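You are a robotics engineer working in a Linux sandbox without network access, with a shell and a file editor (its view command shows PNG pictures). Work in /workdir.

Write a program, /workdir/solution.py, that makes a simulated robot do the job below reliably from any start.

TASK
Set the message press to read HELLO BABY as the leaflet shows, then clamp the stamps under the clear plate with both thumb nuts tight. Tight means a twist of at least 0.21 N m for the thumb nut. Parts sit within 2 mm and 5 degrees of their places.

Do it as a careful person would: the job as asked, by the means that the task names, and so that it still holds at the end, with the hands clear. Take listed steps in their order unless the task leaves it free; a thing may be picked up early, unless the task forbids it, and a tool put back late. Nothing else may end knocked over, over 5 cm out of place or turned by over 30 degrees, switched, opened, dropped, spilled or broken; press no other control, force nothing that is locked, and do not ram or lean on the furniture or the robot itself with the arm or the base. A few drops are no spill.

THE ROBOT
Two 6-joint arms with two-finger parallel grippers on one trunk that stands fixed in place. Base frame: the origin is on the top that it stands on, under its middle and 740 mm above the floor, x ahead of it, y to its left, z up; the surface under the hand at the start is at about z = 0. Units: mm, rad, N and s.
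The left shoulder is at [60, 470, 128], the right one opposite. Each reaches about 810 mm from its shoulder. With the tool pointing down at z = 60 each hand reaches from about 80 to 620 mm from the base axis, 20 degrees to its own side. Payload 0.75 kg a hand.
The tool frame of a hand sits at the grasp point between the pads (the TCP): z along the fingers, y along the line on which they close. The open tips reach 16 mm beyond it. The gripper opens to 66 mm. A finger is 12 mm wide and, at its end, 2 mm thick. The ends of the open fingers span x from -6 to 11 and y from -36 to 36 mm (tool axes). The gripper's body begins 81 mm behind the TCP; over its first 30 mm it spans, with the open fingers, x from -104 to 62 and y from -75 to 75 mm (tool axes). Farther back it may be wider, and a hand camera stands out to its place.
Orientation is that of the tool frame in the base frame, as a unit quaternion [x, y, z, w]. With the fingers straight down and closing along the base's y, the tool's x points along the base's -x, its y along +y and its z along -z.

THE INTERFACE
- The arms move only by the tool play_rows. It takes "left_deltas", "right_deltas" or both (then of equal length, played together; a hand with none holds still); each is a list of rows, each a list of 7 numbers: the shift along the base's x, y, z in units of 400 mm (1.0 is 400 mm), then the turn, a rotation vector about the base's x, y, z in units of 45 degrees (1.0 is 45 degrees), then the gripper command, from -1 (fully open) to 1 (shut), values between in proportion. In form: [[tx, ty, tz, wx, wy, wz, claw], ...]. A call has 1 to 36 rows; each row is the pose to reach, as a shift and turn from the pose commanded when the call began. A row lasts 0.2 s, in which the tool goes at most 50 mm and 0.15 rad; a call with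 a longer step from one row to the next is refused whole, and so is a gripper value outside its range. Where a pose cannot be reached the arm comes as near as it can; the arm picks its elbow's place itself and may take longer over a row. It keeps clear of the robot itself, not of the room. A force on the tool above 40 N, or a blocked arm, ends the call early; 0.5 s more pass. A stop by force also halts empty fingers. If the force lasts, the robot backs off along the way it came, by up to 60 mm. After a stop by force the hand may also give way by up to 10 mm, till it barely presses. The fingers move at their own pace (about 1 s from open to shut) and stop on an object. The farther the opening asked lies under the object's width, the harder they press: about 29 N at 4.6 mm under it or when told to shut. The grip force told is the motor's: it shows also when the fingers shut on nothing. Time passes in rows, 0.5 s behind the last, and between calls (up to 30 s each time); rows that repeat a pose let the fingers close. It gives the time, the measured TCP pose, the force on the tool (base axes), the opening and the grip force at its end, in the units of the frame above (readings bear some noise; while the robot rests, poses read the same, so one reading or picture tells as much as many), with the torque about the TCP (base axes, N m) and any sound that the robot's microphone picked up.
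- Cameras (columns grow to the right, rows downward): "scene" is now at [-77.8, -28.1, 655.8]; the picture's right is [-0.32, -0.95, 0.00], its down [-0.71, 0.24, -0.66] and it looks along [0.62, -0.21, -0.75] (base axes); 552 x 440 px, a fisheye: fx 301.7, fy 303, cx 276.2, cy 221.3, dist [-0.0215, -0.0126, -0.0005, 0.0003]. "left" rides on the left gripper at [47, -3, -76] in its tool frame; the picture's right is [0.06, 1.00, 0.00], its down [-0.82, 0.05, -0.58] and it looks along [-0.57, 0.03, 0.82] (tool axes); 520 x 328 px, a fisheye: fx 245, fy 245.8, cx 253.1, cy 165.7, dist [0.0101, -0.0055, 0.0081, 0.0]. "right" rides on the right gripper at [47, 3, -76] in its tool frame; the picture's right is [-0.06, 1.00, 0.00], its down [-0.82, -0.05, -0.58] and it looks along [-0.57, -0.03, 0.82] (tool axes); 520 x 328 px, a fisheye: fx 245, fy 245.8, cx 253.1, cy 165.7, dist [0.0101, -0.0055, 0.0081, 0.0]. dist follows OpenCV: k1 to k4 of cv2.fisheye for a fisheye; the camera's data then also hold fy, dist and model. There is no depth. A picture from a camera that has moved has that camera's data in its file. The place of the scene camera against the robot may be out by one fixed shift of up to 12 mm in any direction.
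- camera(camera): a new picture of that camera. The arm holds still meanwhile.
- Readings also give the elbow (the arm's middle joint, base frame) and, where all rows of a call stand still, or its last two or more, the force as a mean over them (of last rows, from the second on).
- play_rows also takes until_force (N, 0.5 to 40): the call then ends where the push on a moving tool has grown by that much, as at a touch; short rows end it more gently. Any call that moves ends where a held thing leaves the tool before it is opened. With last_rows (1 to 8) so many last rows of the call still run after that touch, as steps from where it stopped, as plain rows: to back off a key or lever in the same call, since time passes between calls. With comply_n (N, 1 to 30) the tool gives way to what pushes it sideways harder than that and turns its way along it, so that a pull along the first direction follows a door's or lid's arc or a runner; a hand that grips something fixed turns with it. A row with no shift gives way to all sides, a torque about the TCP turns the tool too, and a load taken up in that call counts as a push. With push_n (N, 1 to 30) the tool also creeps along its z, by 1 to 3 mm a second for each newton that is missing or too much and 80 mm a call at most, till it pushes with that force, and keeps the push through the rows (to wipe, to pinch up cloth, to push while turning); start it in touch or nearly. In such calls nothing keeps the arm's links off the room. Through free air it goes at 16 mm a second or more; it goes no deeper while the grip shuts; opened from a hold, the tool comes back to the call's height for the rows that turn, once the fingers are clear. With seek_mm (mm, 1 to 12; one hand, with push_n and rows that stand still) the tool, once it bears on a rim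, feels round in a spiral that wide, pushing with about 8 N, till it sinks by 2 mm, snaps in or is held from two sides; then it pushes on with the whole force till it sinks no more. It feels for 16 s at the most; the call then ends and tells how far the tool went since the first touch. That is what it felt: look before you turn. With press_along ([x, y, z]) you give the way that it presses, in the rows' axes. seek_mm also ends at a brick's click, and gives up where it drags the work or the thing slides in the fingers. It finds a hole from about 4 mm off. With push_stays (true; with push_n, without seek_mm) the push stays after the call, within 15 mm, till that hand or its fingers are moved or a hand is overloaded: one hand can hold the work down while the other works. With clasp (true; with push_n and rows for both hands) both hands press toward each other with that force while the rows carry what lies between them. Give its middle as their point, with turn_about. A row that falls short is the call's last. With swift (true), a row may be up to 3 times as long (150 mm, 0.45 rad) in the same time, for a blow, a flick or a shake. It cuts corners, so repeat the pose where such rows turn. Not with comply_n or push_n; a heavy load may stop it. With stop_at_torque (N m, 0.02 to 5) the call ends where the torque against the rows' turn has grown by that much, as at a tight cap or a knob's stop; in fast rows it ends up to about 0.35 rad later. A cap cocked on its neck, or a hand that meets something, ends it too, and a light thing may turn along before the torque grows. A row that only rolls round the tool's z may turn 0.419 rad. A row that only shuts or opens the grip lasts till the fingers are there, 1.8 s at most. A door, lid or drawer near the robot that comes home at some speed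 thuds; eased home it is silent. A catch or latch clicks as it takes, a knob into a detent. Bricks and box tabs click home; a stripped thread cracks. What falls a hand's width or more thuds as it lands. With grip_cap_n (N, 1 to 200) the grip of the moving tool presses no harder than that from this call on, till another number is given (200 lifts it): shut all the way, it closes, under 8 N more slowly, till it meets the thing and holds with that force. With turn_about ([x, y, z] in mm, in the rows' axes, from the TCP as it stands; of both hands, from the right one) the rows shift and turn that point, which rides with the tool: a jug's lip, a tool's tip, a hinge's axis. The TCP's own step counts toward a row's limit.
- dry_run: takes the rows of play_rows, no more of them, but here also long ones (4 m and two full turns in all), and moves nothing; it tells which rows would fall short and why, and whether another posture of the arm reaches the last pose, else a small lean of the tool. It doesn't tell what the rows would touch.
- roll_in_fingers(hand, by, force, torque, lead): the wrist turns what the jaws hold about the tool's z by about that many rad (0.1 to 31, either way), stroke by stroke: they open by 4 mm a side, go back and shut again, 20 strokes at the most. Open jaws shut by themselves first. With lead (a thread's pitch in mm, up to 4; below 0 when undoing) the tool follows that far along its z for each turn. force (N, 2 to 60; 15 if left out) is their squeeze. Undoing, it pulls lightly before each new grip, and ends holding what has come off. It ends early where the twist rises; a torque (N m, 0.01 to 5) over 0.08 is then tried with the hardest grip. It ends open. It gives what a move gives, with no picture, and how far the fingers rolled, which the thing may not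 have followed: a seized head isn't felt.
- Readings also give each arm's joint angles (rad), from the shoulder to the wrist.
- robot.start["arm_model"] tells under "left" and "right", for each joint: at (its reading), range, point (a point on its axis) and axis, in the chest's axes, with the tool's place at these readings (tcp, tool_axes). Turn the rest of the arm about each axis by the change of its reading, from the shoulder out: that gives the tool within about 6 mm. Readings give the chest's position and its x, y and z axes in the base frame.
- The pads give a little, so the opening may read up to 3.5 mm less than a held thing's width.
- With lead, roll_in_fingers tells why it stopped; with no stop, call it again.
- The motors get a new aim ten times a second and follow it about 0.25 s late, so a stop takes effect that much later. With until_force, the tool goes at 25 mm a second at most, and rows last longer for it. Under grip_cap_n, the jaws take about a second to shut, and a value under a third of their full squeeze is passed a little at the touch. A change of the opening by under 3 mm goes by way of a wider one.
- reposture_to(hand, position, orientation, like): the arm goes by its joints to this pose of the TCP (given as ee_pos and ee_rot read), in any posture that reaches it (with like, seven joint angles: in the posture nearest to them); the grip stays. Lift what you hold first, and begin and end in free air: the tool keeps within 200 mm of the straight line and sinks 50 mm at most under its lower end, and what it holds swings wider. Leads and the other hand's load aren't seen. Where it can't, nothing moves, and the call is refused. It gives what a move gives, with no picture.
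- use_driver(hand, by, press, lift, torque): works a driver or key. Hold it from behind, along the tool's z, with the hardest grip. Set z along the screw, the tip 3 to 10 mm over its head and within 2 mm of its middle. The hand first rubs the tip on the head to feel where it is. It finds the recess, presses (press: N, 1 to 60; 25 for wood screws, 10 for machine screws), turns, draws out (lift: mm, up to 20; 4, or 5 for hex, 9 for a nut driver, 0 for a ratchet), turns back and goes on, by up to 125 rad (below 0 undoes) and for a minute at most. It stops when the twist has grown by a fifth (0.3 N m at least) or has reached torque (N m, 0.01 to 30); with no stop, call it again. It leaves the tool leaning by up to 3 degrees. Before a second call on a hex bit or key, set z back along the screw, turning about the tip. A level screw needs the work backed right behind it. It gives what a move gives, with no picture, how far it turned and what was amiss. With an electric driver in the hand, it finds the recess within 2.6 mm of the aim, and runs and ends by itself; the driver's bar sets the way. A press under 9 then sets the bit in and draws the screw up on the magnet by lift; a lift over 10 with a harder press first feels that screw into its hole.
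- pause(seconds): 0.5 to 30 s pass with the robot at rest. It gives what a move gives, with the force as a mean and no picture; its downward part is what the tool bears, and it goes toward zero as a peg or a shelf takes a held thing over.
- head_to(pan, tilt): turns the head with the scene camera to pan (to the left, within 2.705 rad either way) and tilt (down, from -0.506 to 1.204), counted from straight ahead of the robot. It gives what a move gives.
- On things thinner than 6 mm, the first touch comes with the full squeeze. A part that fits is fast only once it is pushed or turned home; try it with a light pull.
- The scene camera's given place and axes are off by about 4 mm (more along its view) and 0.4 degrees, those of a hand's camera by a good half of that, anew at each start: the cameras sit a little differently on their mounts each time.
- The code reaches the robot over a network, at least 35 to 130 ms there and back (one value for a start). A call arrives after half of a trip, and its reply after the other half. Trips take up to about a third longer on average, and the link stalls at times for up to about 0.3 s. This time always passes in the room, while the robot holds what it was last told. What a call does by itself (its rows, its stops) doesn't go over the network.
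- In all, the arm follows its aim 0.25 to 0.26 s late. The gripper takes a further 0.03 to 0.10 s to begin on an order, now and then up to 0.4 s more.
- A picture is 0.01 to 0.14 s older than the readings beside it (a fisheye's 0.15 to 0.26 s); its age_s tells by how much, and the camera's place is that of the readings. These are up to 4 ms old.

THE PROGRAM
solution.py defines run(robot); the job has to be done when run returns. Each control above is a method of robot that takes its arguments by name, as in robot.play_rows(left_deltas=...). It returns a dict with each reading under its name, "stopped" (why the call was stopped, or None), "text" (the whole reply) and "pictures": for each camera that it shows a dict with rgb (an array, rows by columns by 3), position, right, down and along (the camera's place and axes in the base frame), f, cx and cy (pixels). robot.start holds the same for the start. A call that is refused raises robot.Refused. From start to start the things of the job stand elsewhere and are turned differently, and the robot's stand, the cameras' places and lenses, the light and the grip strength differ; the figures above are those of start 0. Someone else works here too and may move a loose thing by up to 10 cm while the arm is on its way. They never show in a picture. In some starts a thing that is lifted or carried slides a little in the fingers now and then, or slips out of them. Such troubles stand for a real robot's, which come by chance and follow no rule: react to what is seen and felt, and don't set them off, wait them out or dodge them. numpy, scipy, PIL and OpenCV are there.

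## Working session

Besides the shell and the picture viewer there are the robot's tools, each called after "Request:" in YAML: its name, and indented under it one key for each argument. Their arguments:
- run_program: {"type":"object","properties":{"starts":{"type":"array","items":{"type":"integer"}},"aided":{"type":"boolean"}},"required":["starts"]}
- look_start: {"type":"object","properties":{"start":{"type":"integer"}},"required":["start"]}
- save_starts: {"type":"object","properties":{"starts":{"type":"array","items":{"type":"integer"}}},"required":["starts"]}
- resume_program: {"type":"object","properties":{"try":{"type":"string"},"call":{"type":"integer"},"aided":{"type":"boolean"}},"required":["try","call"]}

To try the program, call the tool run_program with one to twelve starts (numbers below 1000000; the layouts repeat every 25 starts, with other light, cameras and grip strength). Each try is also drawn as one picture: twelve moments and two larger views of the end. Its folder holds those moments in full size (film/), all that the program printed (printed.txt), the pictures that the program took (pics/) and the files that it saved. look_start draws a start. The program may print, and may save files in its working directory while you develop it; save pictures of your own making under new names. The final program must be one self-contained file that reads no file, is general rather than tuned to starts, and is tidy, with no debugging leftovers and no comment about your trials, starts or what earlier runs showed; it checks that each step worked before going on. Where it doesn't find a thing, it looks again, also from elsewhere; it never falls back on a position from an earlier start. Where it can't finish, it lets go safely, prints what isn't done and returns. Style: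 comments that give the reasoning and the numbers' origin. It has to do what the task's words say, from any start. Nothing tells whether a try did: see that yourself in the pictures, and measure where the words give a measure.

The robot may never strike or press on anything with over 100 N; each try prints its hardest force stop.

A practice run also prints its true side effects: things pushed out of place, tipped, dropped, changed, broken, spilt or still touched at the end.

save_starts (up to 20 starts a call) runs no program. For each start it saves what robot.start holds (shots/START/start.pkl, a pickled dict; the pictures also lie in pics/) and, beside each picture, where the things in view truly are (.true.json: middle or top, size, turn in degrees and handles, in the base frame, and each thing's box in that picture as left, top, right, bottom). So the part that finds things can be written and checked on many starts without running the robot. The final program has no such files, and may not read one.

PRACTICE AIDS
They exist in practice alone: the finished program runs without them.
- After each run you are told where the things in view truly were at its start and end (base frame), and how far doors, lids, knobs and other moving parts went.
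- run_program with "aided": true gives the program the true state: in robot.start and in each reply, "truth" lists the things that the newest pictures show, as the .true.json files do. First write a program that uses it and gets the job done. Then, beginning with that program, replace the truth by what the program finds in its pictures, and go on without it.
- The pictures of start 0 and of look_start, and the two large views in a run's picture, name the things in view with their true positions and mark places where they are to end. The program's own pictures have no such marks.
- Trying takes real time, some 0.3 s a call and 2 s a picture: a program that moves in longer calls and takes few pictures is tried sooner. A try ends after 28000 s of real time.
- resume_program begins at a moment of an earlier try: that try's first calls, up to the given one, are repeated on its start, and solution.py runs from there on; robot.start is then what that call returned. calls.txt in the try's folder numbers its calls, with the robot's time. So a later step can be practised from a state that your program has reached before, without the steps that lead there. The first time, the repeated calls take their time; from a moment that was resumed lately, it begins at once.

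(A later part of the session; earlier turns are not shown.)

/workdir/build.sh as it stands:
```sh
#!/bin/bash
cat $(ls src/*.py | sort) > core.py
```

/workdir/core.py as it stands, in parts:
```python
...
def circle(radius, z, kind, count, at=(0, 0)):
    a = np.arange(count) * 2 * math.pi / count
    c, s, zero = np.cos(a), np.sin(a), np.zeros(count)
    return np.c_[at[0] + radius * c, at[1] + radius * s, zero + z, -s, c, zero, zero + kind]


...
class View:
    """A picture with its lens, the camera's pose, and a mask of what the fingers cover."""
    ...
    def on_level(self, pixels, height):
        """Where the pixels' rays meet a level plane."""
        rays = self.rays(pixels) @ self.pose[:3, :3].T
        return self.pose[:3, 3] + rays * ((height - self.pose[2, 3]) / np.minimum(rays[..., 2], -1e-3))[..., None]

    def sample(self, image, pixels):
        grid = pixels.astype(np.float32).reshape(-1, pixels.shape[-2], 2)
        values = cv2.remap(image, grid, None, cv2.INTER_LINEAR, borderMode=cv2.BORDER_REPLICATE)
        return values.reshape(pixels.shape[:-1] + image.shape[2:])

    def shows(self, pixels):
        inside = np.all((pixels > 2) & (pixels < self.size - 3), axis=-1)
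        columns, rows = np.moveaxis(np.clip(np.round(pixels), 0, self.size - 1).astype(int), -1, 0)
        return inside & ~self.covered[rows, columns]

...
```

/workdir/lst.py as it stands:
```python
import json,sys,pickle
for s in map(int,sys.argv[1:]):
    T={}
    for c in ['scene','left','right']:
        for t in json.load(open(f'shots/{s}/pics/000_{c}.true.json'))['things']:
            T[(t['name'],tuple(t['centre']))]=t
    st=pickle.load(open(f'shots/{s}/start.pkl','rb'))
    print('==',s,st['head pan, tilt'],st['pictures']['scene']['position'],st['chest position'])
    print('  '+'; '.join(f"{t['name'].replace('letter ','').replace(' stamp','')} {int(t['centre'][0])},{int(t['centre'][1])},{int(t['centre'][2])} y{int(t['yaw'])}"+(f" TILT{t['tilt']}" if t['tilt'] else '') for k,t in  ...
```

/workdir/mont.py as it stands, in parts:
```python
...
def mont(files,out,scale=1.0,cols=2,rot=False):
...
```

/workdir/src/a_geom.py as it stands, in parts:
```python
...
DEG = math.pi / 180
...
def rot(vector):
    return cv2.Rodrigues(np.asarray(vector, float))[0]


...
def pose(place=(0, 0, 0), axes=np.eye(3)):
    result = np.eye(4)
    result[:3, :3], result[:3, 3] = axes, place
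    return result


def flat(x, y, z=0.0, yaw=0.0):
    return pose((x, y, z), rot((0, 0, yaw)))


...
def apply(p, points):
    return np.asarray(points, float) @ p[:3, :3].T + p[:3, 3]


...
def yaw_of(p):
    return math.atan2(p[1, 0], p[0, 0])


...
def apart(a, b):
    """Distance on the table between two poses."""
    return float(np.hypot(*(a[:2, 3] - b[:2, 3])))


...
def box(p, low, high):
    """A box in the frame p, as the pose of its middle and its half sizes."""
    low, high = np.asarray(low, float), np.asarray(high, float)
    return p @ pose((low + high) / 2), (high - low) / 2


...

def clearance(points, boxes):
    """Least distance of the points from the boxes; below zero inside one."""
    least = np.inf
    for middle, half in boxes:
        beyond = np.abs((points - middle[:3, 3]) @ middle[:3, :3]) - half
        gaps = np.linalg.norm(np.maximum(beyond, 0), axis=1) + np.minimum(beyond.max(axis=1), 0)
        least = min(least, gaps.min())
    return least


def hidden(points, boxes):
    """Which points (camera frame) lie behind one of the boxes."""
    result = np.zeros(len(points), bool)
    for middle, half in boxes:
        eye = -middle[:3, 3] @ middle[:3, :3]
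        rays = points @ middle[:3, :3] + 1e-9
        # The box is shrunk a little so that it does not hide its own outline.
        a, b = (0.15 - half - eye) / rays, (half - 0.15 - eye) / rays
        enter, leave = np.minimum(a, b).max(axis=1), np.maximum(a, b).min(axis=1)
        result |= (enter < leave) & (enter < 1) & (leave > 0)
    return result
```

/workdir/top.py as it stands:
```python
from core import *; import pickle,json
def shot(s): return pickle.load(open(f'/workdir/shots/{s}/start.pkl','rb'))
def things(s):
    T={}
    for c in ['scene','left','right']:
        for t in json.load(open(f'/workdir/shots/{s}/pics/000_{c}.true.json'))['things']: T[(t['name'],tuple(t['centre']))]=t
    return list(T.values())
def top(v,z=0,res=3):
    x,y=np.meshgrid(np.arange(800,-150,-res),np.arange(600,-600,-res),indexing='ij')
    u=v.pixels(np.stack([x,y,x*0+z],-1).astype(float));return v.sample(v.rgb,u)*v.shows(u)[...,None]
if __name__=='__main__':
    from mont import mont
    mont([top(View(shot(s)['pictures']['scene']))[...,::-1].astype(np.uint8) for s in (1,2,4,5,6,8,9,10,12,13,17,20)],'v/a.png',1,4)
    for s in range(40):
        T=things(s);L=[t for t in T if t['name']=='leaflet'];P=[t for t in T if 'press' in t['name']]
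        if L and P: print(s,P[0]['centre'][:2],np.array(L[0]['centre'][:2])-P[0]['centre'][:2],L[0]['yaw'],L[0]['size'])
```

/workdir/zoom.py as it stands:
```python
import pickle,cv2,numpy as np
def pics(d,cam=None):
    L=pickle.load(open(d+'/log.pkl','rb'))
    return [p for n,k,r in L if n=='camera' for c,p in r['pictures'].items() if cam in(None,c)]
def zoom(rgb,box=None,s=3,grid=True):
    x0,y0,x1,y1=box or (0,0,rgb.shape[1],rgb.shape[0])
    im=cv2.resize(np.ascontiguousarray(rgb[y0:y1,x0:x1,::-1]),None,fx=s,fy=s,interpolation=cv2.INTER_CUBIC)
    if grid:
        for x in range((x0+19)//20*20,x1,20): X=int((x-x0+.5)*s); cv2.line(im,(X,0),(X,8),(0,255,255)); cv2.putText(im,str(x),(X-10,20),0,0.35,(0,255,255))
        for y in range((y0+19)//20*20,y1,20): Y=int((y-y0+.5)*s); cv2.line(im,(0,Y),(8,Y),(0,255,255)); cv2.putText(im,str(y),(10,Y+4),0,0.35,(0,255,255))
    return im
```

Request:
run_program:
  starts: [0,1,2,3,4,5,6,7,8]
  aided: true

```text
start 0: the program ran to its end; ended at 12 s after 8 calls; force stops 0; side effects: none; picture: runs/011_start0/film.png
truly, at the start (base frame, mm): letter b stamp middle [380.0, 38.0, 11.0], turned -23.0 degrees; letter o stamp middle [370.0, -45.0, 12.0], turned -19.0 degrees; letter y stamp middle [420.0, -79.0, 11.0], turned 75.0 degrees; letter l stamp middle [80.0, 79.0, 11.0], turned -13.0 degrees; letter a stamp middle [478.0, 152.0, 11.0], turned 36.0 degrees; letter e stamp middle [463.0, -173.0, 11.0], turned 138.0 degrees; letter l stamp middle [386.0, -210.0, 11.0], turned 56.0 degrees; letter h stamp middle [203.0, -487.0, 11.0], turned -114.0 degrees; letter b stamp middle [179.0, -151.0, 11.0], turned 93.0 degrees; clamp plate middle [250.0, 292.0, 18.0], turned -10.0 degrees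; thumb nut middle [427.0, -324.0, 8.0], turned -52.0 degrees; thumb nut middle [470.0, -422.0, 8.0], turned 123.0 degrees; press frame middle [295.0, -130.0, 28.0], turned -90.0 degrees; letter f stamp middle [258.0, 57.0, 15.0], turned -90.0 degrees; letter r stamp middle [312.0, -317.0, 15.0], turned -90.0 degrees; letter v stamp middle [258.0, -365.0, 15.0], turned -90.0 degrees
truly, at the end (base frame, mm): letter b stamp middle [380.0, 38.0, 11.0], turned -23.0 degrees; letter o stamp middle [370.0, -45.0, 12.0], turned -19.0 degrees; letter y stamp middle [420.0, -79.0, 11.0], turned 75.0 degrees; letter l stamp middle [80.0, 79.0, 11.0], turned -13.0 degrees; letter a stamp middle [478.0, 152.0, 11.0], turned 36.0 degrees; letter e stamp middle [463.0, -173.0, 11.0], turned 138.0 degrees; letter l stamp middle [386.0, -210.0, 11.0], turned 56.0 degrees; letter h stamp middle [203.0, -487.0, 11.0], turned -114.0 degrees; letter b stamp middle [179.0, -151.0, 11.0], turned 93.0 degrees; clamp plate middle [250.0, 292.0, 18.0], turned -10.0 degrees; thumb nut middle [427.0, -324.0, 8.0], turned -52.0 degrees; thumb nut middle [470.0, -422.0, 8.0], turned 123.0 degrees; letter v stamp middle [258.0, -365.0, 15.0], turned -90.0 degrees; letter r stamp middle [312.0, -317.0, 15.0], turned -90.0 degrees; press frame middle [295.0, -130.0, 28.0], turned -90.0 degrees

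start 1: the program ran to its end; ended at 11 s after 8 calls; force stops 0; side effects: none; picture: runs/011_start1/film.png
truly, at the start (base frame, mm): letter b stamp middle [147.0, 184.0, 11.0], turned 147.0 degrees; letter o stamp middle [464.0, -83.0, 11.0], turned 81.0 degrees; letter y stamp middle [479.0, 82.0, 11.0], turned -96.0 degrees; letter l stamp middle [109.0, 87.0, 11.0], turned -92.0 degrees; letter a stamp middle [457.0, -30.0, 11.0], turned 83.0 degrees; letter e stamp middle [181.0, -379.0, 11.0], turned 116.0 degrees; letter l stamp middle [141.0, -245.0, 11.0], turned 64.0 degrees; letter h stamp middle [456.0, -125.0, 11.0], turned -103.0 degrees; letter b stamp middle [404.0, -381.0, 11.0], turned 76.0 degrees; clamp plate middle [470.0, 205.0, 18.0], turned 6.0 degrees; thumb nut middle [387.0, -316.0, 8.0], turned 130.0 degrees; thumb nut middle [408.0, -213.0, 8.0], turned 55.0 degrees; press frame middle [295.0, -130.0, 28.0], turned -90.0 degrees; letter f stamp middle [258.0, 57.0, 15.0], turned -90.0 degrees; letter r stamp middle [312.0, -317.0, 15.0], turned -90.0 degrees; letter v stamp middle [258.0, -365.0, 15.0], turned -90.0 degrees
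truly, at the end (base frame, mm): letter b stamp middle [147.0, 184.0, 11.0], turned 147.0 degrees; letter o stamp middle [464.0, -83.0, 11.0], turned 81.0 degrees; letter y stamp middle [479.0, 82.0, 11.0], turned -96.0 degrees; letter l stamp middle [109.0, 87.0, 11.0], turned -92.0 degrees; letter a stamp middle [457.0, -30.0, 11.0], turned 83.0 degrees; letter e stamp middle [181.0, -379.0, 11.0], turned 116.0 degrees; letter l stamp middle [141.0, -245.0, 11.0], turned 64.0 degrees; letter h stamp middle [456.0, -125.0, 11.0], turned -103.0 degrees; letter b stamp middle [404.0, -381.0, 11.0], turned 76.0 degrees; clamp plate middle [470.0, 205.0, 18.0], turned 6.0 degrees; thumb nut middle [387.0, -316.0, 8.0], turned 130.0 degrees; thumb nut middle [408.0, -213.0, 8.0], turned 55.0 degrees; letter v stamp middle [258.0, -365.0, 15.0], turned -90.0 degrees; letter r stamp middle [312.0, -317.0, 15.0], turned -90.0 degrees; press frame middle [295.0, -130.0, 28.0], turned -90.0 degrees

start 2: the program ran to its end; ended at 9 s after 8 calls; force stops 0; side effects: none; picture: runs/011_start2/film.png
truly, at the start (base frame, mm): letter b stamp middle [253.0, 43.0, 11.0], turned 154.0 degrees; letter o stamp middle [270.0, 110.0, 11.0], turned 128.0 degrees; letter y stamp middle [327.0, 42.0, 11.0], turned -104.0 degrees; letter l stamp middle [254.0, 319.0, 11.0], turned 106.0 degrees; letter a stamp middle [20.0, 180.0, 11.0], turned 8.0 degrees; letter e stamp middle [368.0, -304.0, 11.0], turned -128.0 degrees; letter l stamp middle [259.0, -58.0, 11.0], turned 119.0 degrees; letter h stamp middle [-77.0, -162.0, 11.0], turned -31.0 degrees; letter b stamp middle [294.0, -115.0, 11.0], turned 172.0 degrees; clamp plate middle [330.0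, 245.0, 18.0], turned 90.0 degrees; thumb nut middle [-15.0, -135.0, 8.0], turned 33.0 degrees; thumb nut middle [323.0, -40.0, 8.0], turned 26.0 degrees; letter f stamp middle [108.0, 157.0, 15.0], turned -90.0 degrees; letter r stamp middle [162.0, -217.0, 15.0], turned -90.0 degrees; letter v stamp middle [108.0, -265.0, 15.0], turned -90.0 degrees; leaflet middle [512.0, -85.0, 133.0], turned -89.0 degrees
truly, at the end (base frame, mm): letter b stamp middle [253.0, 43.0, 11.0], turned 154.0 degrees; letter o stamp middle [270.0, 110.0, 11.0], turned 128.0 degrees; letter y stamp middle [327.0, 42.0, 11.0], turned -104.0 degrees; letter l stamp middle [254.0, 319.0, 11.0], turned 106.0 degrees; letter a stamp middle [20.0, 180.0, 11.0], turned 8.0 degrees; letter e stamp middle [368.0, -304.0, 11.0], turned -128.0 degrees; letter l stamp middle [259.0, -58.0, 11.0], turned 119.0 degrees; letter h stamp middle [-77.0, -162.0, 11.0], turned -31.0 degrees; letter b stamp middle [294.0, -115.0, 11.0], turned 172.0 degrees; clamp plate middle [330.0, 245.0, 18.0], turned 90.0 degrees; thumb nut middle [-15.0, -135.0, 8.0], turned 33.0 degrees; thumb nut middle [323.0, -40.0, 8.0], turned 26.0 degrees; letter v stamp middle [108.0, -265.0, 15.0], turned -90.0 degrees; letter r stamp middle [162.0, -217.0, 15.0], turned -90.0 degrees; letter f stamp middle [108.0, 157.0, 15.0], turned -90.0 degrees

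start 3: the program ran to its end; ended at 11 s after 8 calls; force stops 0; side effects: none; picture: runs/011_start3/film.png
truly, at the start (base frame, mm): letter b stamp middle [334.0, 189.0, 11.0], turned 134.0 degrees; letter o stamp middle [86.0, 134.0, 11.0], turned 86.0 degrees; letter y stamp middle [244.0, 166.0, 11.0], turned -4.0 degrees; letter l stamp middle [365.0, 52.0, 11.0], turned -81.0 degrees; letter a stamp middle [61.0, 302.0, 11.0], turned -178.0 degrees; letter e stamp middle [420.0, 71.0, 11.0], turned 131.0 degrees; letter l stamp middle [224.0, -371.0, 11.0], turned -122.0 degrees; letter h stamp middle [424.0, -121.0, 11.0], turned -29.0 degrees; letter b stamp middle [420.0, -216.0, 11.0], turned 134.0 degrees; clamp plate middle [451.0, 362.0, 18.0], turned 121.0 degrees; thumb nut middle [80.0, -174.0, 8.0], turned 144.0 degrees; thumb nut middle [311.0, -299.0, 8.0], turned 5.0 degrees; letter f stamp middle [208.0, 207.0, 15.0], turned -90.0 degrees; press frame middle [245.0, 20.0, 28.0], turned -90.0 degrees; letter r stamp middle [262.0, -167.0, 15.0], turned -90.0 degrees; letter v stamp middle [208.0, -215.0, 15.0], turned -90.0 degrees
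truly, at the end (base frame, mm): letter b stamp middle [334.0, 189.0, 11.0], turned 134.0 degrees; letter o stamp middle [86.0, 134.0, 11.0], turned 86.0 degrees; letter y stamp middle [244.0, 166.0, 11.0], turned -4.0 degrees; letter l stamp middle [365.0, 52.0, 11.0], turned -81.0 degrees; letter a stamp middle [61.0, 302.0, 11.0], turned -178.0 degrees; letter e stamp middle [420.0, 71.0, 11.0], turned 131.0 degrees; letter l stamp middle [224.0, -371.0, 11.0], turned -122.0 degrees; letter h stamp middle [424.0, -121.0, 11.0], turned -29.0 degrees; letter b stamp middle [420.0, -216.0, 11.0], turned 134.0 degrees; clamp plate middle [451.0, 362.0, 18.0], turned 121.0 degrees; thumb nut middle [80.0, -174.0, 8.0], turned 144.0 degrees; thumb nut middle [311.0, -299.0, 8.0], turned 5.0 degrees; letter v stamp middle [208.0, -215.0, 15.0], turned -90.0 degrees; letter f stamp middle [208.0, 207.0, 15.0], turned -90.0 degrees; letter r stamp middle [262.0, -167.0, 15.0], turned -90.0 degrees

start 4: the program ran to its end; ended at 11 s after 8 calls; force stops 0; side effects: none; picture: runs/011_start4/film.png
truly, at the start (base frame, mm): letter b stamp middle [423.0, -48.0, 11.0], turned -116.0 degrees; letter o stamp middle [416.0, -172.0, 11.0], turned 34.0 degrees; letter y stamp middle [75.0, 70.0, 11.0], turned -4.0 degrees; letter l stamp middle [252.0, 216.0, 11.0], turned -156.0 degrees; letter a stamp middle [483.0, 33.0, 11.0], turned -13.0 degrees; letter e stamp middle [283.0, 10.0, 11.0], turned -139.0 degrees; letter l stamp middle [487.0, -229.0, 11.0], turned -123.0 degrees; letter h stamp middle [128.0, -204.0, 11.0], turned 60.0 degrees; letter b stamp middle [234.0, -487.0, 11.0], turned -151.0 degrees; clamp plate middle [405.0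, 119.0, 18.0], turned -85.0 degrees; thumb nut middle [497.0, -86.0, 8.0], turned -93.0 degrees; thumb nut middle [194.0, -288.0, 8.0], turned -105.0 degrees; press frame middle [295.0, -130.0, 28.0], turned -90.0 degrees; letter f stamp middle [258.0, 57.0, 15.0], turned -90.0 degrees; letter r stamp middle [312.0, -317.0, 15.0], turned -90.0 degrees; letter v stamp middle [258.0, -365.0, 15.0], turned -90.0 degrees
truly, at the end (base frame, mm): letter b stamp middle [423.0, -48.0, 11.0], turned -116.0 degrees; letter o stamp middle [416.0, -172.0, 11.0], turned 34.0 degrees; letter y stamp middle [75.0, 70.0, 11.0], turned -4.0 degrees; letter l stamp middle [252.0, 216.0, 11.0], turned -156.0 degrees; letter a stamp middle [483.0, 33.0, 11.0], turned -13.0 degrees; letter e stamp middle [283.0, 10.0, 11.0], turned -139.0 degrees; letter l stamp middle [487.0, -229.0, 11.0], turned -123.0 degrees; letter h stamp middle [128.0, -204.0, 11.0], turned 60.0 degrees; letter b stamp middle [234.0, -487.0, 11.0], turned -151.0 degrees; clamp plate middle [405.0, 119.0, 18.0], turned -85.0 degrees; thumb nut middle [497.0, -86.0, 8.0], turned -93.0 degrees; thumb nut middle [194.0, -288.0, 8.0], turned -105.0 degrees; letter v stamp middle [258.0, -365.0, 15.0], turned -90.0 degrees; letter r stamp middle [312.0, -317.0, 15.0], turned -90.0 degrees; press frame middle [295.0, -130.0, 28.0], turned -90.0 degrees

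start 5: the program ran to its end; ended at 11 s after 8 calls; force stops 0; side effects: none; picture: runs/011_start5/film.png
truly, at the start (base frame, mm): letter b stamp middle [1.0, 284.0, 11.0], turned -5.0 degrees; letter o stamp middle [119.0, 344.0, 11.0], turned 42.0 degrees; letter y stamp middle [249.0, 399.0, 11.0], turned 118.0 degrees; letter l stamp middle [294.0, 345.0, 11.0], turned 98.0 degrees; letter a stamp middle [316.0, -51.0, 11.0], turned 61.0 degrees; letter e stamp middle [307.0, -234.0, 11.0], turned 175.0 degrees; letter l stamp middle [201.0, -122.0, 11.0], turned 120.0 degrees; letter h stamp middle [405.0, -90.0, 11.0], turned -39.0 degrees; letter b stamp middle [3.0, -177.0, 11.0], turned -25.0 degrees; clamp plate middle [316.0, 184.0, 18.0], turned -90.0 degrees; thumb nut middle [79.0, -16.0, 8.0], turned -171.0 degrees; thumb nut middle [287.0, -175.0, 8.0], turned -142.0 degrees; press frame middle [195.0, 20.0, 28.0], turned -90.0 degrees; letter r stamp middle [212.0, -167.0, 15.0], turned -90.0 degrees; leaflet middle [547.0, 15.0, 133.0], turned -91.0 degrees; letter f stamp middle [158.0, 207.0, 15.0], turned -90.0 degrees
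truly, at the end (base frame, mm): letter b stamp middle [1.0, 284.0, 11.0], turned -5.0 degrees; letter o stamp middle [119.0, 344.0, 11.0], turned 42.0 degrees; letter y stamp middle [249.0, 399.0, 11.0], turned 118.0 degrees; letter l stamp middle [294.0, 345.0, 11.0], turned 98.0 degrees; letter a stamp middle [316.0, -51.0, 11.0], turned 61.0 degrees; letter e stamp middle [307.0, -234.0, 11.0], turned 175.0 degrees; letter l stamp middle [201.0, -122.0, 11.0], turned 120.0 degrees; letter h stamp middle [405.0, -90.0, 11.0], turned -39.0 degrees; letter b stamp middle [3.0, -177.0, 11.0], turned -25.0 degrees; clamp plate middle [316.0, 184.0, 18.0], turned -90.0 degrees; thumb nut middle [79.0, -16.0, 8.0], turned -171.0 degrees; thumb nut middle [287.0, -175.0, 8.0], turned -142.0 degrees; letter v stamp middle [158.0, -215.0, 15.0], turned -90.0 degrees; letter f stamp middle [158.0, 207.0, 15.0], turned -90.0 degrees; letter r stamp middle [212.0, -167.0, 15.0], turned -90.0 degrees

start 6: the program ran to its end; ended at 11 s after 8 calls; force stops 0; side effects: none; picture: runs/011_start6/film.png
truly, at the start (base frame, mm): letter b stamp middle [176.0, 272.0, 11.0], turned 82.0 degrees; letter o stamp middle [402.0, -35.0, 11.0], turned 129.0 degrees; letter y stamp middle [265.0, 250.0, 11.0], turned -133.0 degrees; letter l stamp middle [92.0, 59.0, 11.0], turned -87.0 degrees; letter a stamp middle [454.0, -74.0, 11.0], turned 61.0 degrees; letter e stamp middle [469.0, -371.0, 11.0], turned 165.0 degrees; letter l stamp middle [410.0, -343.0, 11.0], turned 171.0 degrees; letter h stamp middle [485.0, -426.0, 11.0], turned 72.0 degrees; letter b stamp middle [407.0, -274.0, 11.0], turned -77.0 degrees; clamp plate middle [556.0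, 132.0, 18.0], turned 172.0 degrees; thumb nut middle [484.0, -181.0, 8.0], turned -106.0 degrees; thumb nut middle [403.0, -105.0, 8.0], turned -175.0 degrees; press frame middle [295.0, -130.0, 28.0], turned -90.0 degrees; letter f stamp middle [258.0, 57.0, 15.0], turned -90.0 degrees; letter r stamp middle [312.0, -317.0, 15.0], turned -90.0 degrees; letter v stamp middle [258.0, -365.0, 15.0], turned -90.0 degrees
truly, at the end (base frame, mm): letter b stamp middle [176.0, 272.0, 11.0], turned 82.0 degrees; letter o stamp middle [402.0, -35.0, 11.0], turned 129.0 degrees; letter y stamp middle [265.0, 250.0, 11.0], turned -133.0 degrees; letter l stamp middle [92.0, 59.0, 11.0], turned -87.0 degrees; letter a stamp middle [454.0, -74.0, 11.0], turned 61.0 degrees; letter e stamp middle [469.0, -371.0, 11.0], turned 165.0 degrees; letter l stamp middle [410.0, -343.0, 11.0], turned 171.0 degrees; letter h stamp middle [485.0, -426.0, 11.0], turned 72.0 degrees; letter b stamp middle [407.0, -274.0, 11.0], turned -77.0 degrees; clamp plate middle [556.0, 132.0, 18.0], turned 172.0 degrees; thumb nut middle [484.0, -181.0, 8.0], turned -106.0 degrees; thumb nut middle [403.0, -105.0, 8.0], turned -175.0 degrees; letter v stamp middle [258.0, -365.0, 15.0], turned -90.0 degrees; letter r stamp middle [312.0, -317.0, 15.0], turned -90.0 degrees; press frame middle [295.0, -130.0, 28.0], turned -90.0 degrees

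start 7: the program ran to its end; ended at 12 s after 8 calls; force stops 0; side effects: none; picture: runs/011_start7/film.png
truly, at the start (base frame, mm): letter b stamp middle [386.0, 44.0, 11.0], turned -100.0 degrees; letter o stamp middle [175.0, 37.0, 11.0], turned 100.0 degrees; letter y stamp middle [80.0, 86.0, 11.0], turned -115.0 degrees; letter l stamp middle [287.0, 237.0, 11.0], turned 80.0 degrees; letter a stamp middle [438.0, -89.0, 11.0], turned 67.0 degrees; letter e stamp middle [408.0, -223.0, 11.0], turned 75.0 degrees; letter l stamp middle [415.0, -367.0, 11.0], turned 131.0 degrees; letter h stamp middle [495.0, -348.0, 11.0], turned 120.0 degrees; letter b stamp middle [224.0, -485.0, 11.0], turned -123.0 degrees; clamp plate middle [438.0, 194.0, 18.0], turned -87.0 degrees; thumb nut middle [418.0, -19.0, 8.0], turned -123.0 degrees; thumb nut middle [171.0, -319.0, 8.0], turned -95.0 degrees; press frame middle [295.0, -130.0, 28.0], turned -90.0 degrees; letter f stamp middle [258.0, 57.0, 15.0], turned -90.0 degrees; letter r stamp middle [312.0, -317.0, 15.0], turned -90.0 degrees; letter v stamp middle [258.0, -365.0, 15.0], turned -90.0 degrees
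truly, at the end (base frame, mm): letter b stamp middle [386.0, 44.0, 11.0], turned -100.0 degrees; letter o stamp middle [175.0, 37.0, 11.0], turned 100.0 degrees; letter y stamp middle [80.0, 86.0, 11.0], turned -115.0 degrees; letter l stamp middle [287.0, 237.0, 11.0], turned 80.0 degrees; letter a stamp middle [438.0, -89.0, 11.0], turned 67.0 degrees; letter e stamp middle [408.0, -223.0, 11.0], turned 75.0 degrees; letter l stamp middle [415.0, -367.0, 11.0], turned 131.0 degrees; letter h stamp middle [495.0, -348.0, 11.0], turned 120.0 degrees; letter b stamp middle [224.0, -485.0, 11.0], turned -123.0 degrees; clamp plate middle [438.0, 194.0, 18.0], turned -87.0 degrees; thumb nut middle [418.0, -19.0, 8.0], turned -123.0 degrees; thumb nut middle [171.0, -319.0, 8.0], turned -95.0 degrees; letter v stamp middle [258.0, -365.0, 15.0], turned -90.0 degrees; letter r stamp middle [312.0, -317.0, 15.0], turned -90.0 degrees; press frame middle [295.0, -130.0, 28.0], turned -90.0 degrees

start 8: the program ran to its end; ended at 11 s after 8 calls; force stops 0; side effects: none; picture: runs/011_start8/film.png
truly, at the start (base frame, mm): letter b stamp middle [376.0, 34.0, 11.0], turned -67.0 degrees; letter o stamp middle [15.0, 157.0, 11.0], turned 27.0 degrees; letter y stamp middle [342.0, 2.0, 11.0], turned 140.0 degrees; letter l stamp middle [54.0, 84.0, 11.0], turned -152.0 degrees; letter a stamp middle [133.0, 143.0, 11.0], turned -67.0 degrees; letter e stamp middle [136.0, -274.0, 11.0], turned -125.0 degrees; letter l stamp middle [41.0, -220.0, 11.0], turned 59.0 degrees; letter h stamp middle [137.0, -337.0, 11.0], turned -93.0 degrees; letter b stamp middle [342.0, -235.0, 11.0], turned -78.0 degrees; clamp plate middle [396.0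, 185.0, 18.0], turned -90.0 degrees; thumb nut middle [393.0, -407.0, 8.0], turned -101.0 degrees; thumb nut middle [273.0, -428.0, 8.0], turned 151.0 degrees; press frame middle [245.0, -80.0, 28.0], turned -90.0 degrees; letter r stamp middle [262.0, -267.0, 15.0], turned -90.0 degrees; letter f stamp middle [208.0, 107.0, 15.0], turned -90.0 degrees; leaflet middle [568.0, -149.0, 133.0], turned -96.0 degrees
truly, at the end (base frame, mm): letter b stamp middle [376.0, 34.0, 11.0], turned -67.0 degrees; letter o stamp middle [15.0, 157.0, 11.0], turned 27.0 degrees; letter y stamp middle [342.0, 2.0, 11.0], turned 140.0 degrees; letter l stamp middle [54.0, 84.0, 11.0], turned -152.0 degrees; letter a stamp middle [133.0, 143.0, 11.0], turned -67.0 degrees; letter e stamp middle [136.0, -274.0, 11.0], turned -125.0 degrees; letter l stamp middle [41.0, -220.0, 11.0], turned 59.0 degrees; letter h stamp middle [137.0, -337.0, 11.0], turned -93.0 degrees; letter b stamp middle [342.0, -235.0, 11.0], turned -78.0 degrees; clamp plate middle [396.0, 185.0, 18.0], turned -90.0 degrees; thumb nut middle [393.0, -407.0, 8.0], turned -101.0 degrees; thumb nut middle [273.0, -428.0, 8.0], turned 151.0 degrees; letter v stamp middle [208.0, -315.0, 15.0], turned -90.0 degrees; letter r stamp middle [262.0, -267.0, 15.0], turned -90.0 degrees; letter f stamp middle [208.0, 107.0, 15.0], turned -90.0 degrees; press frame middle [245.0, -80.0, 28.0], turned -90.0 degrees
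```

```bash
cd /workdir && cat > sv2.py <<'E'
from top import *; from mont import mont; import glob
def load(run):
    L=pickle.load(open(run+'/log.pkl','rb'));return L
if __name__=='__main__':
    ims=[]
    for s in (2,5,6):
        L=load(f'runs/011_start{s}');P=[r['pictures']['scene'] for n,k,r in L if n=='camera']
        ims+=[P[0]['rgb'][...,::-1].copy(),top(View(P[0]),10,2.2)[...,::-1].astype(np.uint8)]
    mont(ims,'v/a.png',1.1,2)
E
python sv2.py; python lst.py 5 30
```

```text
== 5 [0.143, 1.201] [-99.9   8.6 629.8] [0.0, 0.0, 128.0]
  clamp plate 316,184,18 y-90; leaflet 547,15,133 y-91; a 316,-51,11 y61; b 1,284,11 y-5; b 3,-177,11 y-25; e 307,-234,11 y175; f 158,207,15 y-90; h 405,-90,11 y-39; l 201,-122,11 y120; l 294,345,11 y98; o 119,344,11 y42; r 212,-167,15 y-90; y 249,399,11 y118; press frame 195,20,28 y-90; thumb nut 79,-16,8 y-171; thumb nut 287,-175,8 y-142
== 30 [0.082, 1.201] [-99.5   5.  629.9] [0.1, 0.1, 128.0]
  clamp plate 316,184,18 y-90; a 316,-51,11 y61; b 1,284,11 y-5; b 3,-177,11 y-25; e 307,-234,11 y175; f 158,207,15 y-90; h 405,-90,11 y-39; l 201,-122,11 y120; l 294,345,11 y98; o 119,344,11 y42; r 212,-167,15 y-90; v 158,-215,15 y-90; y 249,399,11 y118; thumb nut 79,-16,8 y-171; thumb nut 287,-175,8 y-142
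```

View /workdir/v/a.png

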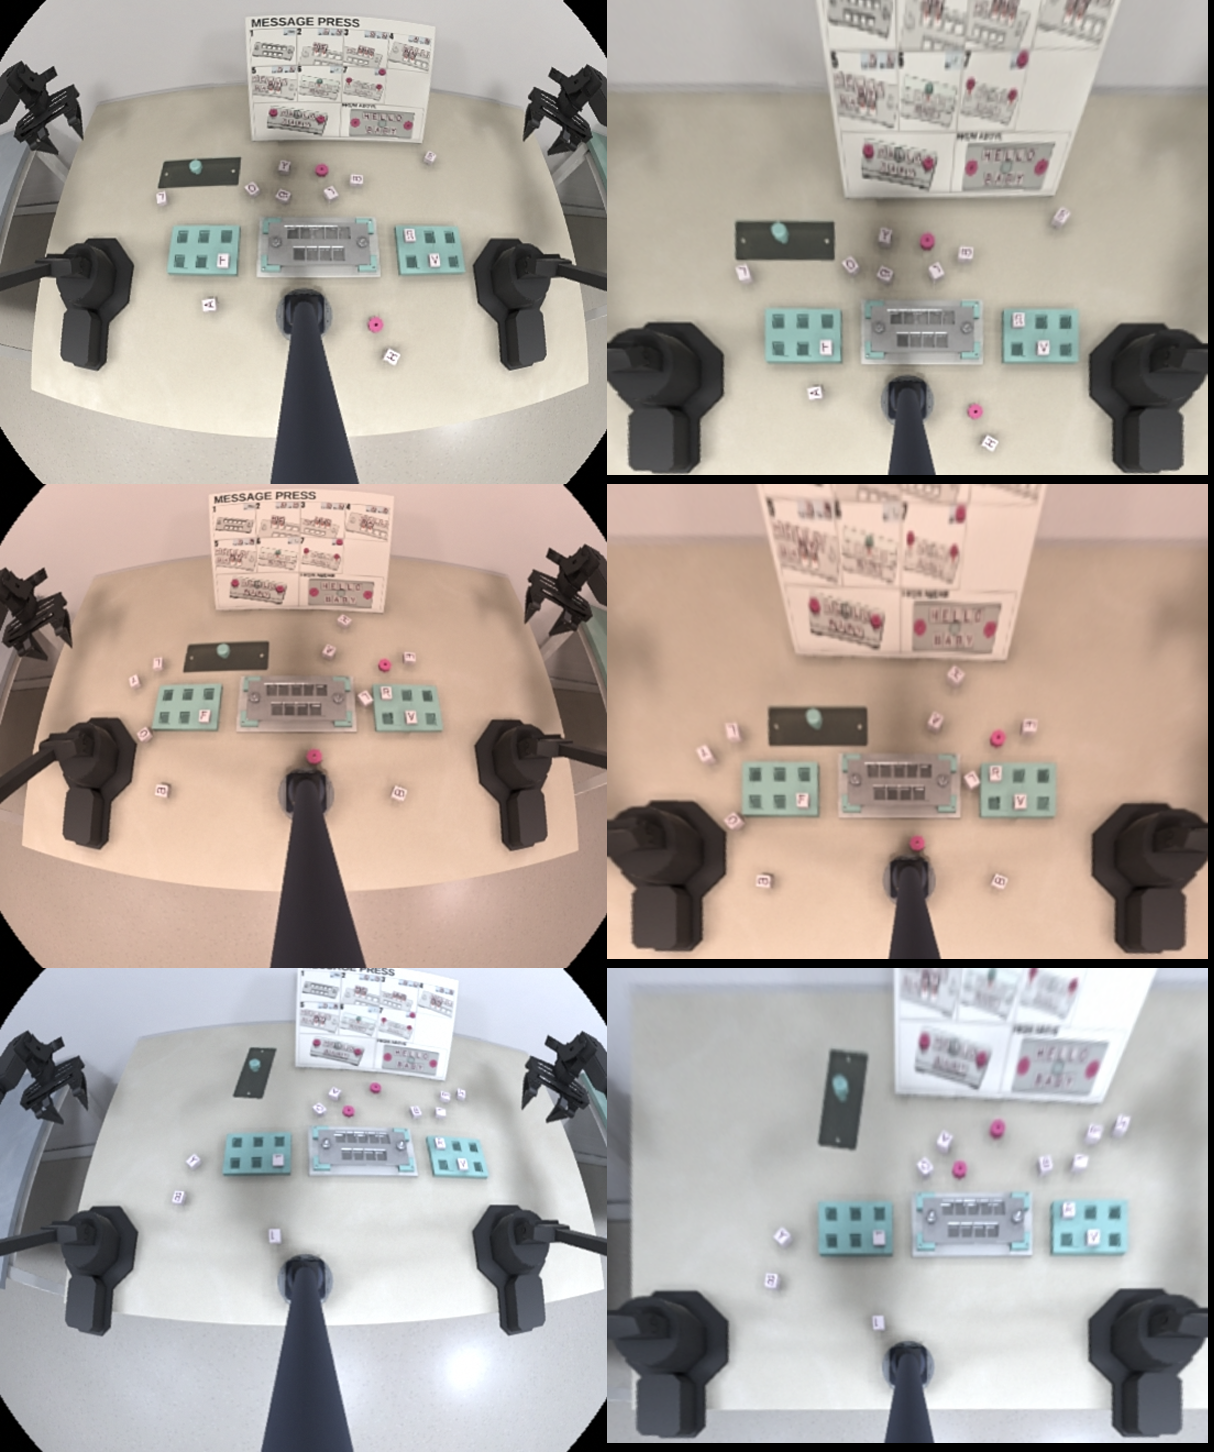

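```bash
cd /workdir && cat > an13.py <<'E'
from sv2 import *
from zoom import zoom
L=load('runs/011_start2');P=[r['pictures']['scene'] for n,k,r in L if n=='camera']
v=View(P[0]);print([t for t in L[0][2]['truth'] if t['name']=='leaflet'])
cv2.imwrite('v/a.png',zoom(P[0]['rgb'],(200,0,420,150),5))
for u,z in(((229,127),0),((384,128),0)): print(v.on_level(np.array(u,float),z))
E
python an13.py; for s in 0 1 2 3 4 5 6 7 8; do python - <<E
from sv2 import *
L=load('runs/011_start$s');print($s,{(tuple(t['centre']),t['yaw']) for n,k,r in L for t in r.get('truth',[]) if t['name']=='leaflet'})
E
done
```

```text
[{'name': 'leaflet', 'centre': [512.0, -85.0, 133.0], 'size': [420.0, 193.0, 265.0], 'yaw': -89.0, 'tilt': 0, 'foot_top_z': [0.0, 265.0]}]
[415.85165744 126.00400412   0.        ]
[ 424.69215516 -302.72329499    0.        ]
0 set()
1 set()
2 {((512.0, -85.0, 133.0), -89.0)}
3 set()
4 set()
5 {((547.0, 15.0, 133.0), -91.0)}
6 set()
7 set()
8 {((568.0, -149.0, 133.0), -96.0)}
```

View /workdir/v/a.png

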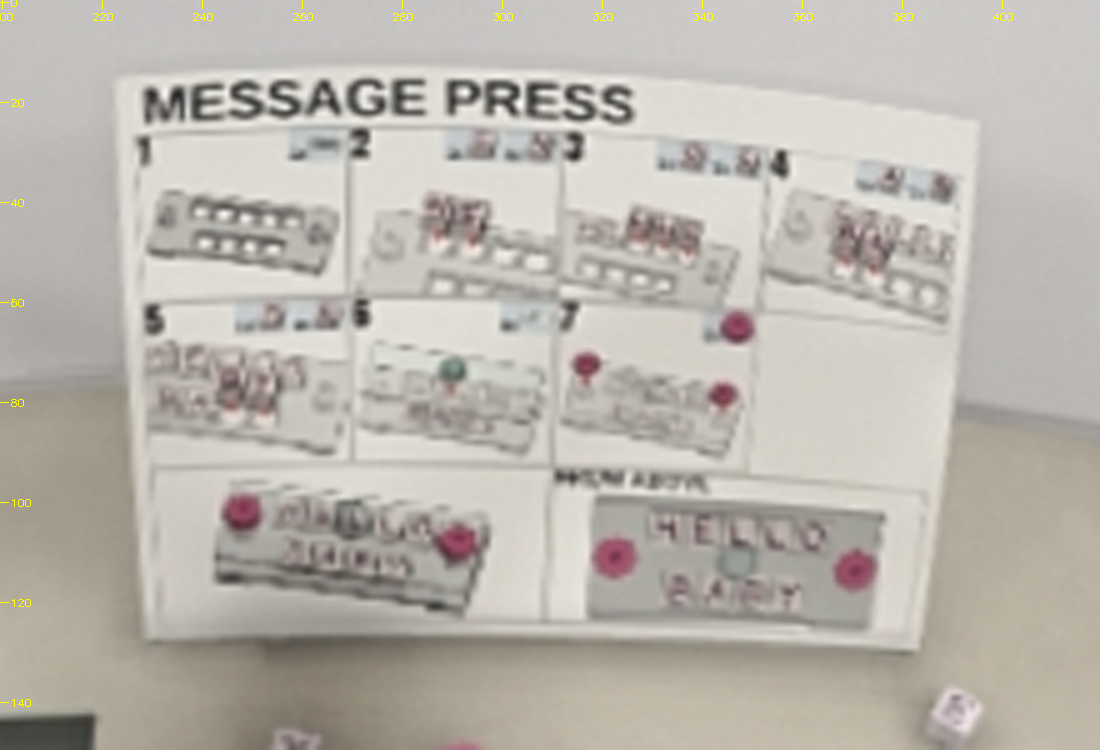

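```bash
cd /workdir && python - <<'E'
import re
s=open('src/a_geom.py').read()
old=s[s.index('def clearance('):s.index('def hidden(')]
new='''def column(p, radius, low, high):
    """An upright cylinder, as the four boxes of an octagon."""
    return [box(p @ flat(0, 0, 0, k * 45 * DEG), (-radius, -0.41 * radius, low), (radius, 0.41 * radius, high))
            for k in range(4)]


def clearance(points, boxes):
    """Least distance of the points from the boxes; below zero inside one."""
    if not boxes:
        return np.inf
    middles, halves = map(np.array, zip(*boxes))
    beyond = np.abs((points - middles[:, None, :3, 3]) @ middles[:, :3, :3]) - halves[:, None]
    return float((np.linalg.norm(np.maximum(beyond, 0), axis=2) + np.minimum(beyond.max(axis=2), 0)).min())


'''
s=s.replace(old,new)
open('src/a_geom.py','w').write(s)
E
cat > src/f_survey.py <<'E'


# ------------------------------------------------------------------ the table, from the scene camera

CELL = 2.0                                  # mm a cell of the map; the picture resolves about as much
MAP = np.stack(np.meshgrid(np.arange(-200, 760, CELL), np.arange(-660, 660, CELL), indexing="ij"), axis=-1)

# The robot's own parts on the table: the mast with its collar and flange, and each arm's base with its housing.
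MAST = column(flat(-12, 0), 27, 0, 600) + column(flat(0, 0), 40, 0, 60) + column(flat(0, 0), 52, 0, 30)


def base_boxes(shoulder):
    p = flat(*shoulder[:2])
    return column(p, 78, 0, 175) + column(p, 108, 0, 22) + [box(p, (-200, -55, 0), (0, 55, 75))]


def leaflet_box(p):
    """The leaflet is 420 mm wide and leans back by 193 mm over 265 mm; p lies on its lower edge."""
    return box(p @ pose(axes=rot((0, math.atan2(193, 265), 0))), (0, -210, -20), (150, 210, 328))


def tints(rgb, table):
    """Lightness, teal, pink and blue against the table's colour, as log ratios: free of light and colour cast."""
    red, green, blue = np.moveaxis(np.log((rgb + 8) / (table + 8)), -1, 0)
    return (red + green + blue) / 3, green - red, red + blue - 2 * green, blue - red


def matches(layer, parts, yaw):
    """The layer's weighted means over groups of rectangles (x0, x1, y0, y1), laid at each cell with this yaw."""
    reach = max(math.hypot(max(map(abs, r[:2])), max(map(abs, r[2:]))) for _, group in parts for r in group)
    steps = np.arange(-int(reach / CELL) - 1, int(reach / CELL) + 2) * CELL
    x, y = np.moveaxis(np.stack(np.meshgrid(steps, steps, indexing="ij"), axis=-1) @ rot((0, 0, yaw))[:2, :2], -1, 0)
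    kernel = np.zeros(x.shape, np.float32)
    for weight, group in parts:
        inside = np.any([(x > x0) & (x < x1) & (y > y0) & (y < y1) for x0, x1, y0, y1 in group], axis=0)
        kernel += weight * inside / inside.sum()
    return cv2.filter2D(layer.astype(np.float32), -1, kernel, borderType=cv2.BORDER_CONSTANT)


def best_match(layer, parts, yaws, bonus=0.0):
    """The best score of a pattern, and its pose."""
    best = (-np.inf, None)
    for yaw in np.asarray(yaws) * DEG:
        scores = matches(layer, parts, yaw) + bonus
        cell = np.unravel_index(scores.argmax(), scores.shape)
        best = max(best, (scores[cell], flat(*MAP[cell], 0, yaw)), key=lambda found: found[0])
    return best


def mirrored(*rectangles):
    return [(*sorted((a * x0, a * x1)), *sorted((b * y0, b * y1)))
            for x0, x1, y0, y1 in rectangles for a in (1, -1) for b in (1, -1)]


class Survey:
    """What one picture of the scene camera shows, read off maps of the table from straight above."""

    def __init__(self, picture):
        self.view = View(picture)
        middle = (np.abs(MAP[..., 0] - 230) < 230) & (np.abs(MAP[..., 1]) < 400)
        pixels = self.pixels(0)
        self.table = np.median(self.view.sample(self.view.rgb, pixels)[middle & self.view.shows(pixels)], axis=0)

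    def pixels(self, height):
        return self.view.pixels(np.dstack([MAP, np.full(MAP.shape[:2], float(height))]))

    def maps(self, height):
        pixels = self.pixels(height)
        shown = self.view.shows(pixels)
        return [layer * shown for layer in tints(self.view.sample(self.view.rgb, pixels), self.table)]

    def teal(self, height):
        light, teal, _, _ = self.maps(height)
        return np.clip((teal - 0.08) / 0.1, 0, 1) * (light > -0.7)

    def cover(self, boxes):
        """From here on, what these boxes hide in the picture is left out."""
        mask = np.zeros(self.view.grey.shape, np.uint8)
        shares = np.array(list(itertools.product((-1, 1), np.linspace(-1, 1, 5), np.linspace(-1, 1, 5))))
        for middle, half in boxes:
            outline = self.view.pixels(apply(middle, shares * half))
            cv2.fillConvexPoly(mask, cv2.convexHull(outline.round().astype(np.int32)), 1)
        self.view.covered = self.view.covered | (mask > 0)

    def press(self):
        """The press, by the four teal brackets round its grey deck."""
        parts = ((1, mirrored((44, 55, 76, 112), (24, 55, 100, 112))),
                 (-1, mirrored((0, 41, 0, 97), (0, 60, 0, 70), (0, 18, 0, 118))))
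        score, p = best_match(self.teal(20), parts, range(-45, 46, 3))
        return p if score > 0.25 else None

    def trays(self):
        """The trays are the large teal patches: 104 x 148 mm, less their pockets."""
        count, labels, stats, _ = cv2.connectedComponentsWithStats((self.teal(12) > 0.5).astype(np.uint8))
        found = []
        for label in range(1, count):
            if 7000 < stats[label, cv2.CC_STAT_AREA] * CELL ** 2 < 30000:
                middle, size, angle = cv2.minAreaRect(MAP[labels == label].astype(np.float32))
                found.append(box(flat(*middle, 0, angle * DEG), (-size[0] / 2, -size[1] / 2, 0),
                                 (size[0] / 2, size[1] / 2, 12)))
        return found

    def leaflet(self):
        """The leaflet's lower edge: paper is bluer than the table, and the print lies behind the edge."""
        light, _, _, blue = self.maps(0)
        grain = np.abs(light - cv2.GaussianBlur(light, (0, 0), 3))
        layer = np.clip(blue / 0.1, -0.5, 1) * (light > -0.7)
        parts = ((1, [(0, 14, -208, 208)]), (-1, [(-14, 0, -208, 208)]),
                 (0.5, [(0, 50, -208, -190), (0, 50, 190, 208)]), (-0.5, [(0, 50, -245, -222), (0, 50, 222, 245)]))
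        printed = matches(np.clip(grain / 0.04, 0, 1), ((1, [(30, 110, -170, 170)]),), 0)
        score, p = best_match(layer, parts, np.arange(-30, 30.1, 1.5), printed)
        return p if score > 0.9 else None

    def plate(self):
        """On the table the plate looks dark, with a teal knob in its middle."""
        dark = np.clip((-self.maps(2)[0] - 0.2) / 0.3, 0, 1)
        knob = matches(self.teal(28), ((1, [(-9, 9, -9, 9)]),), 0)
        parts = ((1, mirrored((0, 38, 30, 98))), (-1, mirrored((42, 54, 0, 110), (0, 54, 102, 114))))
        score, p = best_match(dark, parts, range(0, 180, 4), 0.5 * knob)
        return p if score > 0.9 else None

    def small_things(self):
        """(strength, kind, pose) of each pink patch: a nut is vivid, a stamp faint but for its letter."""
        light, _, pink, _ = self.maps(13)
        pink = cv2.GaussianBlur(pink * (light > -0.9), (0, 0), 0.8)
        vivid = cv2.GaussianBlur(np.clip(pink, 0, 0.6), (0, 0), 3)
        faint = np.clip(pink, 0, 0.2)
        # Whatever is wider than 60 mm is light or floor, not a thing.
        faint -= cv2.morphologyEx(cv2.GaussianBlur(faint, (0, 0), 2), cv2.MORPH_OPEN, np.ones((30, 30), np.uint8))
        faint = cv2.GaussianBlur(faint, (0, 0), 3.5)
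        found = []
        for kind, layer, least, width in (("nut", vivid, 0.33, 26), ("stamp", faint, 0.02, 22)):
            peaks = (layer == ndimage.maximum_filter(layer, 9)) & (layer > least)
            for strength, place in sorted(zip(layer[peaks], map(tuple, MAP[peaks])), reverse=True):
                if all(apart(flat(*place), p) > width for _, _, p in found):
                    found.append((float(strength), kind, flat(*place)))
        return found
E
./build.sh; cat > an14.py <<'E'
from sv2 import *; import time,sys
def alltruth(L):
    T={}
    for n,k,r in L:
        for t in r.get('truth',[]): T[(t['name'],tuple(t['centre']))]=t
    return list(T.values())
ims=[]
for s in range(9):
  L=load(f'runs/011_start{s}');P=[r['pictures']['scene'] for n,k,r in L if n=='camera'];T=alltruth(L)+things(s)
  for pic in P[:int(sys.argv[1])]:
    t0=time.time();S=Survey(pic);pr=S.press();lf=S.leaflet()
    S.cover(MAST+base_boxes((60,470))+base_boxes((60,-470))+([leaflet_box(lf)] if lf is not None else []))
    tr=S.trays();pl=S.plate();S.cover([box(pr,(-66,-124,0),(66,124,8)),box(pr,(-55,-112,0),(55,112,22))]);sm=S.small_things();dt=time.time()-t0
    f=lambda p:None if p is None else (*p[:2,3].astype(int).tolist(),round(yaw_of(p)/DEG,1))
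    g=lambda n:[(t['centre'][:2],t['yaw']) for t in T if n in t['name']][:1]
    print(s,'%.1fs'%dt,'press',f(pr),g('press'),'leaf',f(lf),g('leaflet'),'plate',f(pl),g('plate'),'trays',[(f(a),(2*h[:2]).round().tolist()) for a,h in tr])
    X={tuple(t['centre']):t for t in T if 'stamp' in t['name'] or 'nut' in t['name']};good=[];bad=[];used=set()
    for st,k,p in sm:
        c=min(X,key=lambda c:np.hypot(*(p[:2,3]-c[:2])));d=np.hypot(*(p[:2,3]-c[:2]))
        if d<25 and k in X[c]['name'] and c not in used: good.append((round(st,3),k[0],int(d)));used.add(c)
        else: bad.append((round(st,3),k,f(p)))
    print('   ',len(good),'min',min(good),min(x for x in good if x[1]=='n'),'max stamp',max(x for x in good if x[1]=='s'),'maxd',max(x[2] for x in good),'bad',bad[:5],len(bad),'missed',[(X[c]['name'],c) for c in X if c not in used])
    im=top(S.view,10,2.5)[...,::-1].astype(np.uint8).copy()
    for st,k,p in sm: cv2.circle(im,(int((600-p[1,3])/2.5),int((800-p[0,3])/2.5)),8,(0,0,255) if k=='nut' else (0,255,0))
    ims.append(im)
mont(ims[:6],'v/a.png',1,3)
E
OMP_NUM_THREADS=1 python an14.py 1
```

```text
0 5.5s press (294, -124, 0.0) [([295.0, -130.0], -90.0)] leaf (232, -226, 0.0) [] plate (250, 304, 80.0) [([250.0, 292.0], -10.0)] trays []Traceback (most recent call last):
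  File "/workdir/an14.py", line 22, in <module>
    print('   ',len(good),'min',min(good),min(x for x in good if x[1]=='n'),'max stamp',max(x for x in good if x[1]=='s'),'maxd',max(x[2] for x in good),'bad',bad[:5],len(bad),'missed',[(X[c]['name'],c) for c in X if c not in used])
                                          ~~~^^^^^^^^^^^^^^^^^^^^^^^^^^^^^^
ValueError: min() iterable argument is empty
```

```bash
cd /workdir && cat > an15.py <<'E'
from sv2 import *
ims=[]
for s in (0,1,3,5,6,7):
    L=load(f'runs/011_start{s}');P=[r['pictures']['scene'] for n,k,r in L if n=='camera']
    S=Survey(P[0]);light,teal,pink,blue=S.maps(0);grain=np.abs(light-cv2.GaussianBlur(light,(0,0),3))
    g=lambda x:np.dstack([np.clip(x*255,0,255)[::-1,::-1][:300,80:-80]]*3).astype(np.uint8)
    ims+=[g(.4+blue*3),g(.5+light*1.5),g(grain/.08)]
mont(ims,'v/a.png',.8,3)
E
python an15.py
```

```text
(no output)
```

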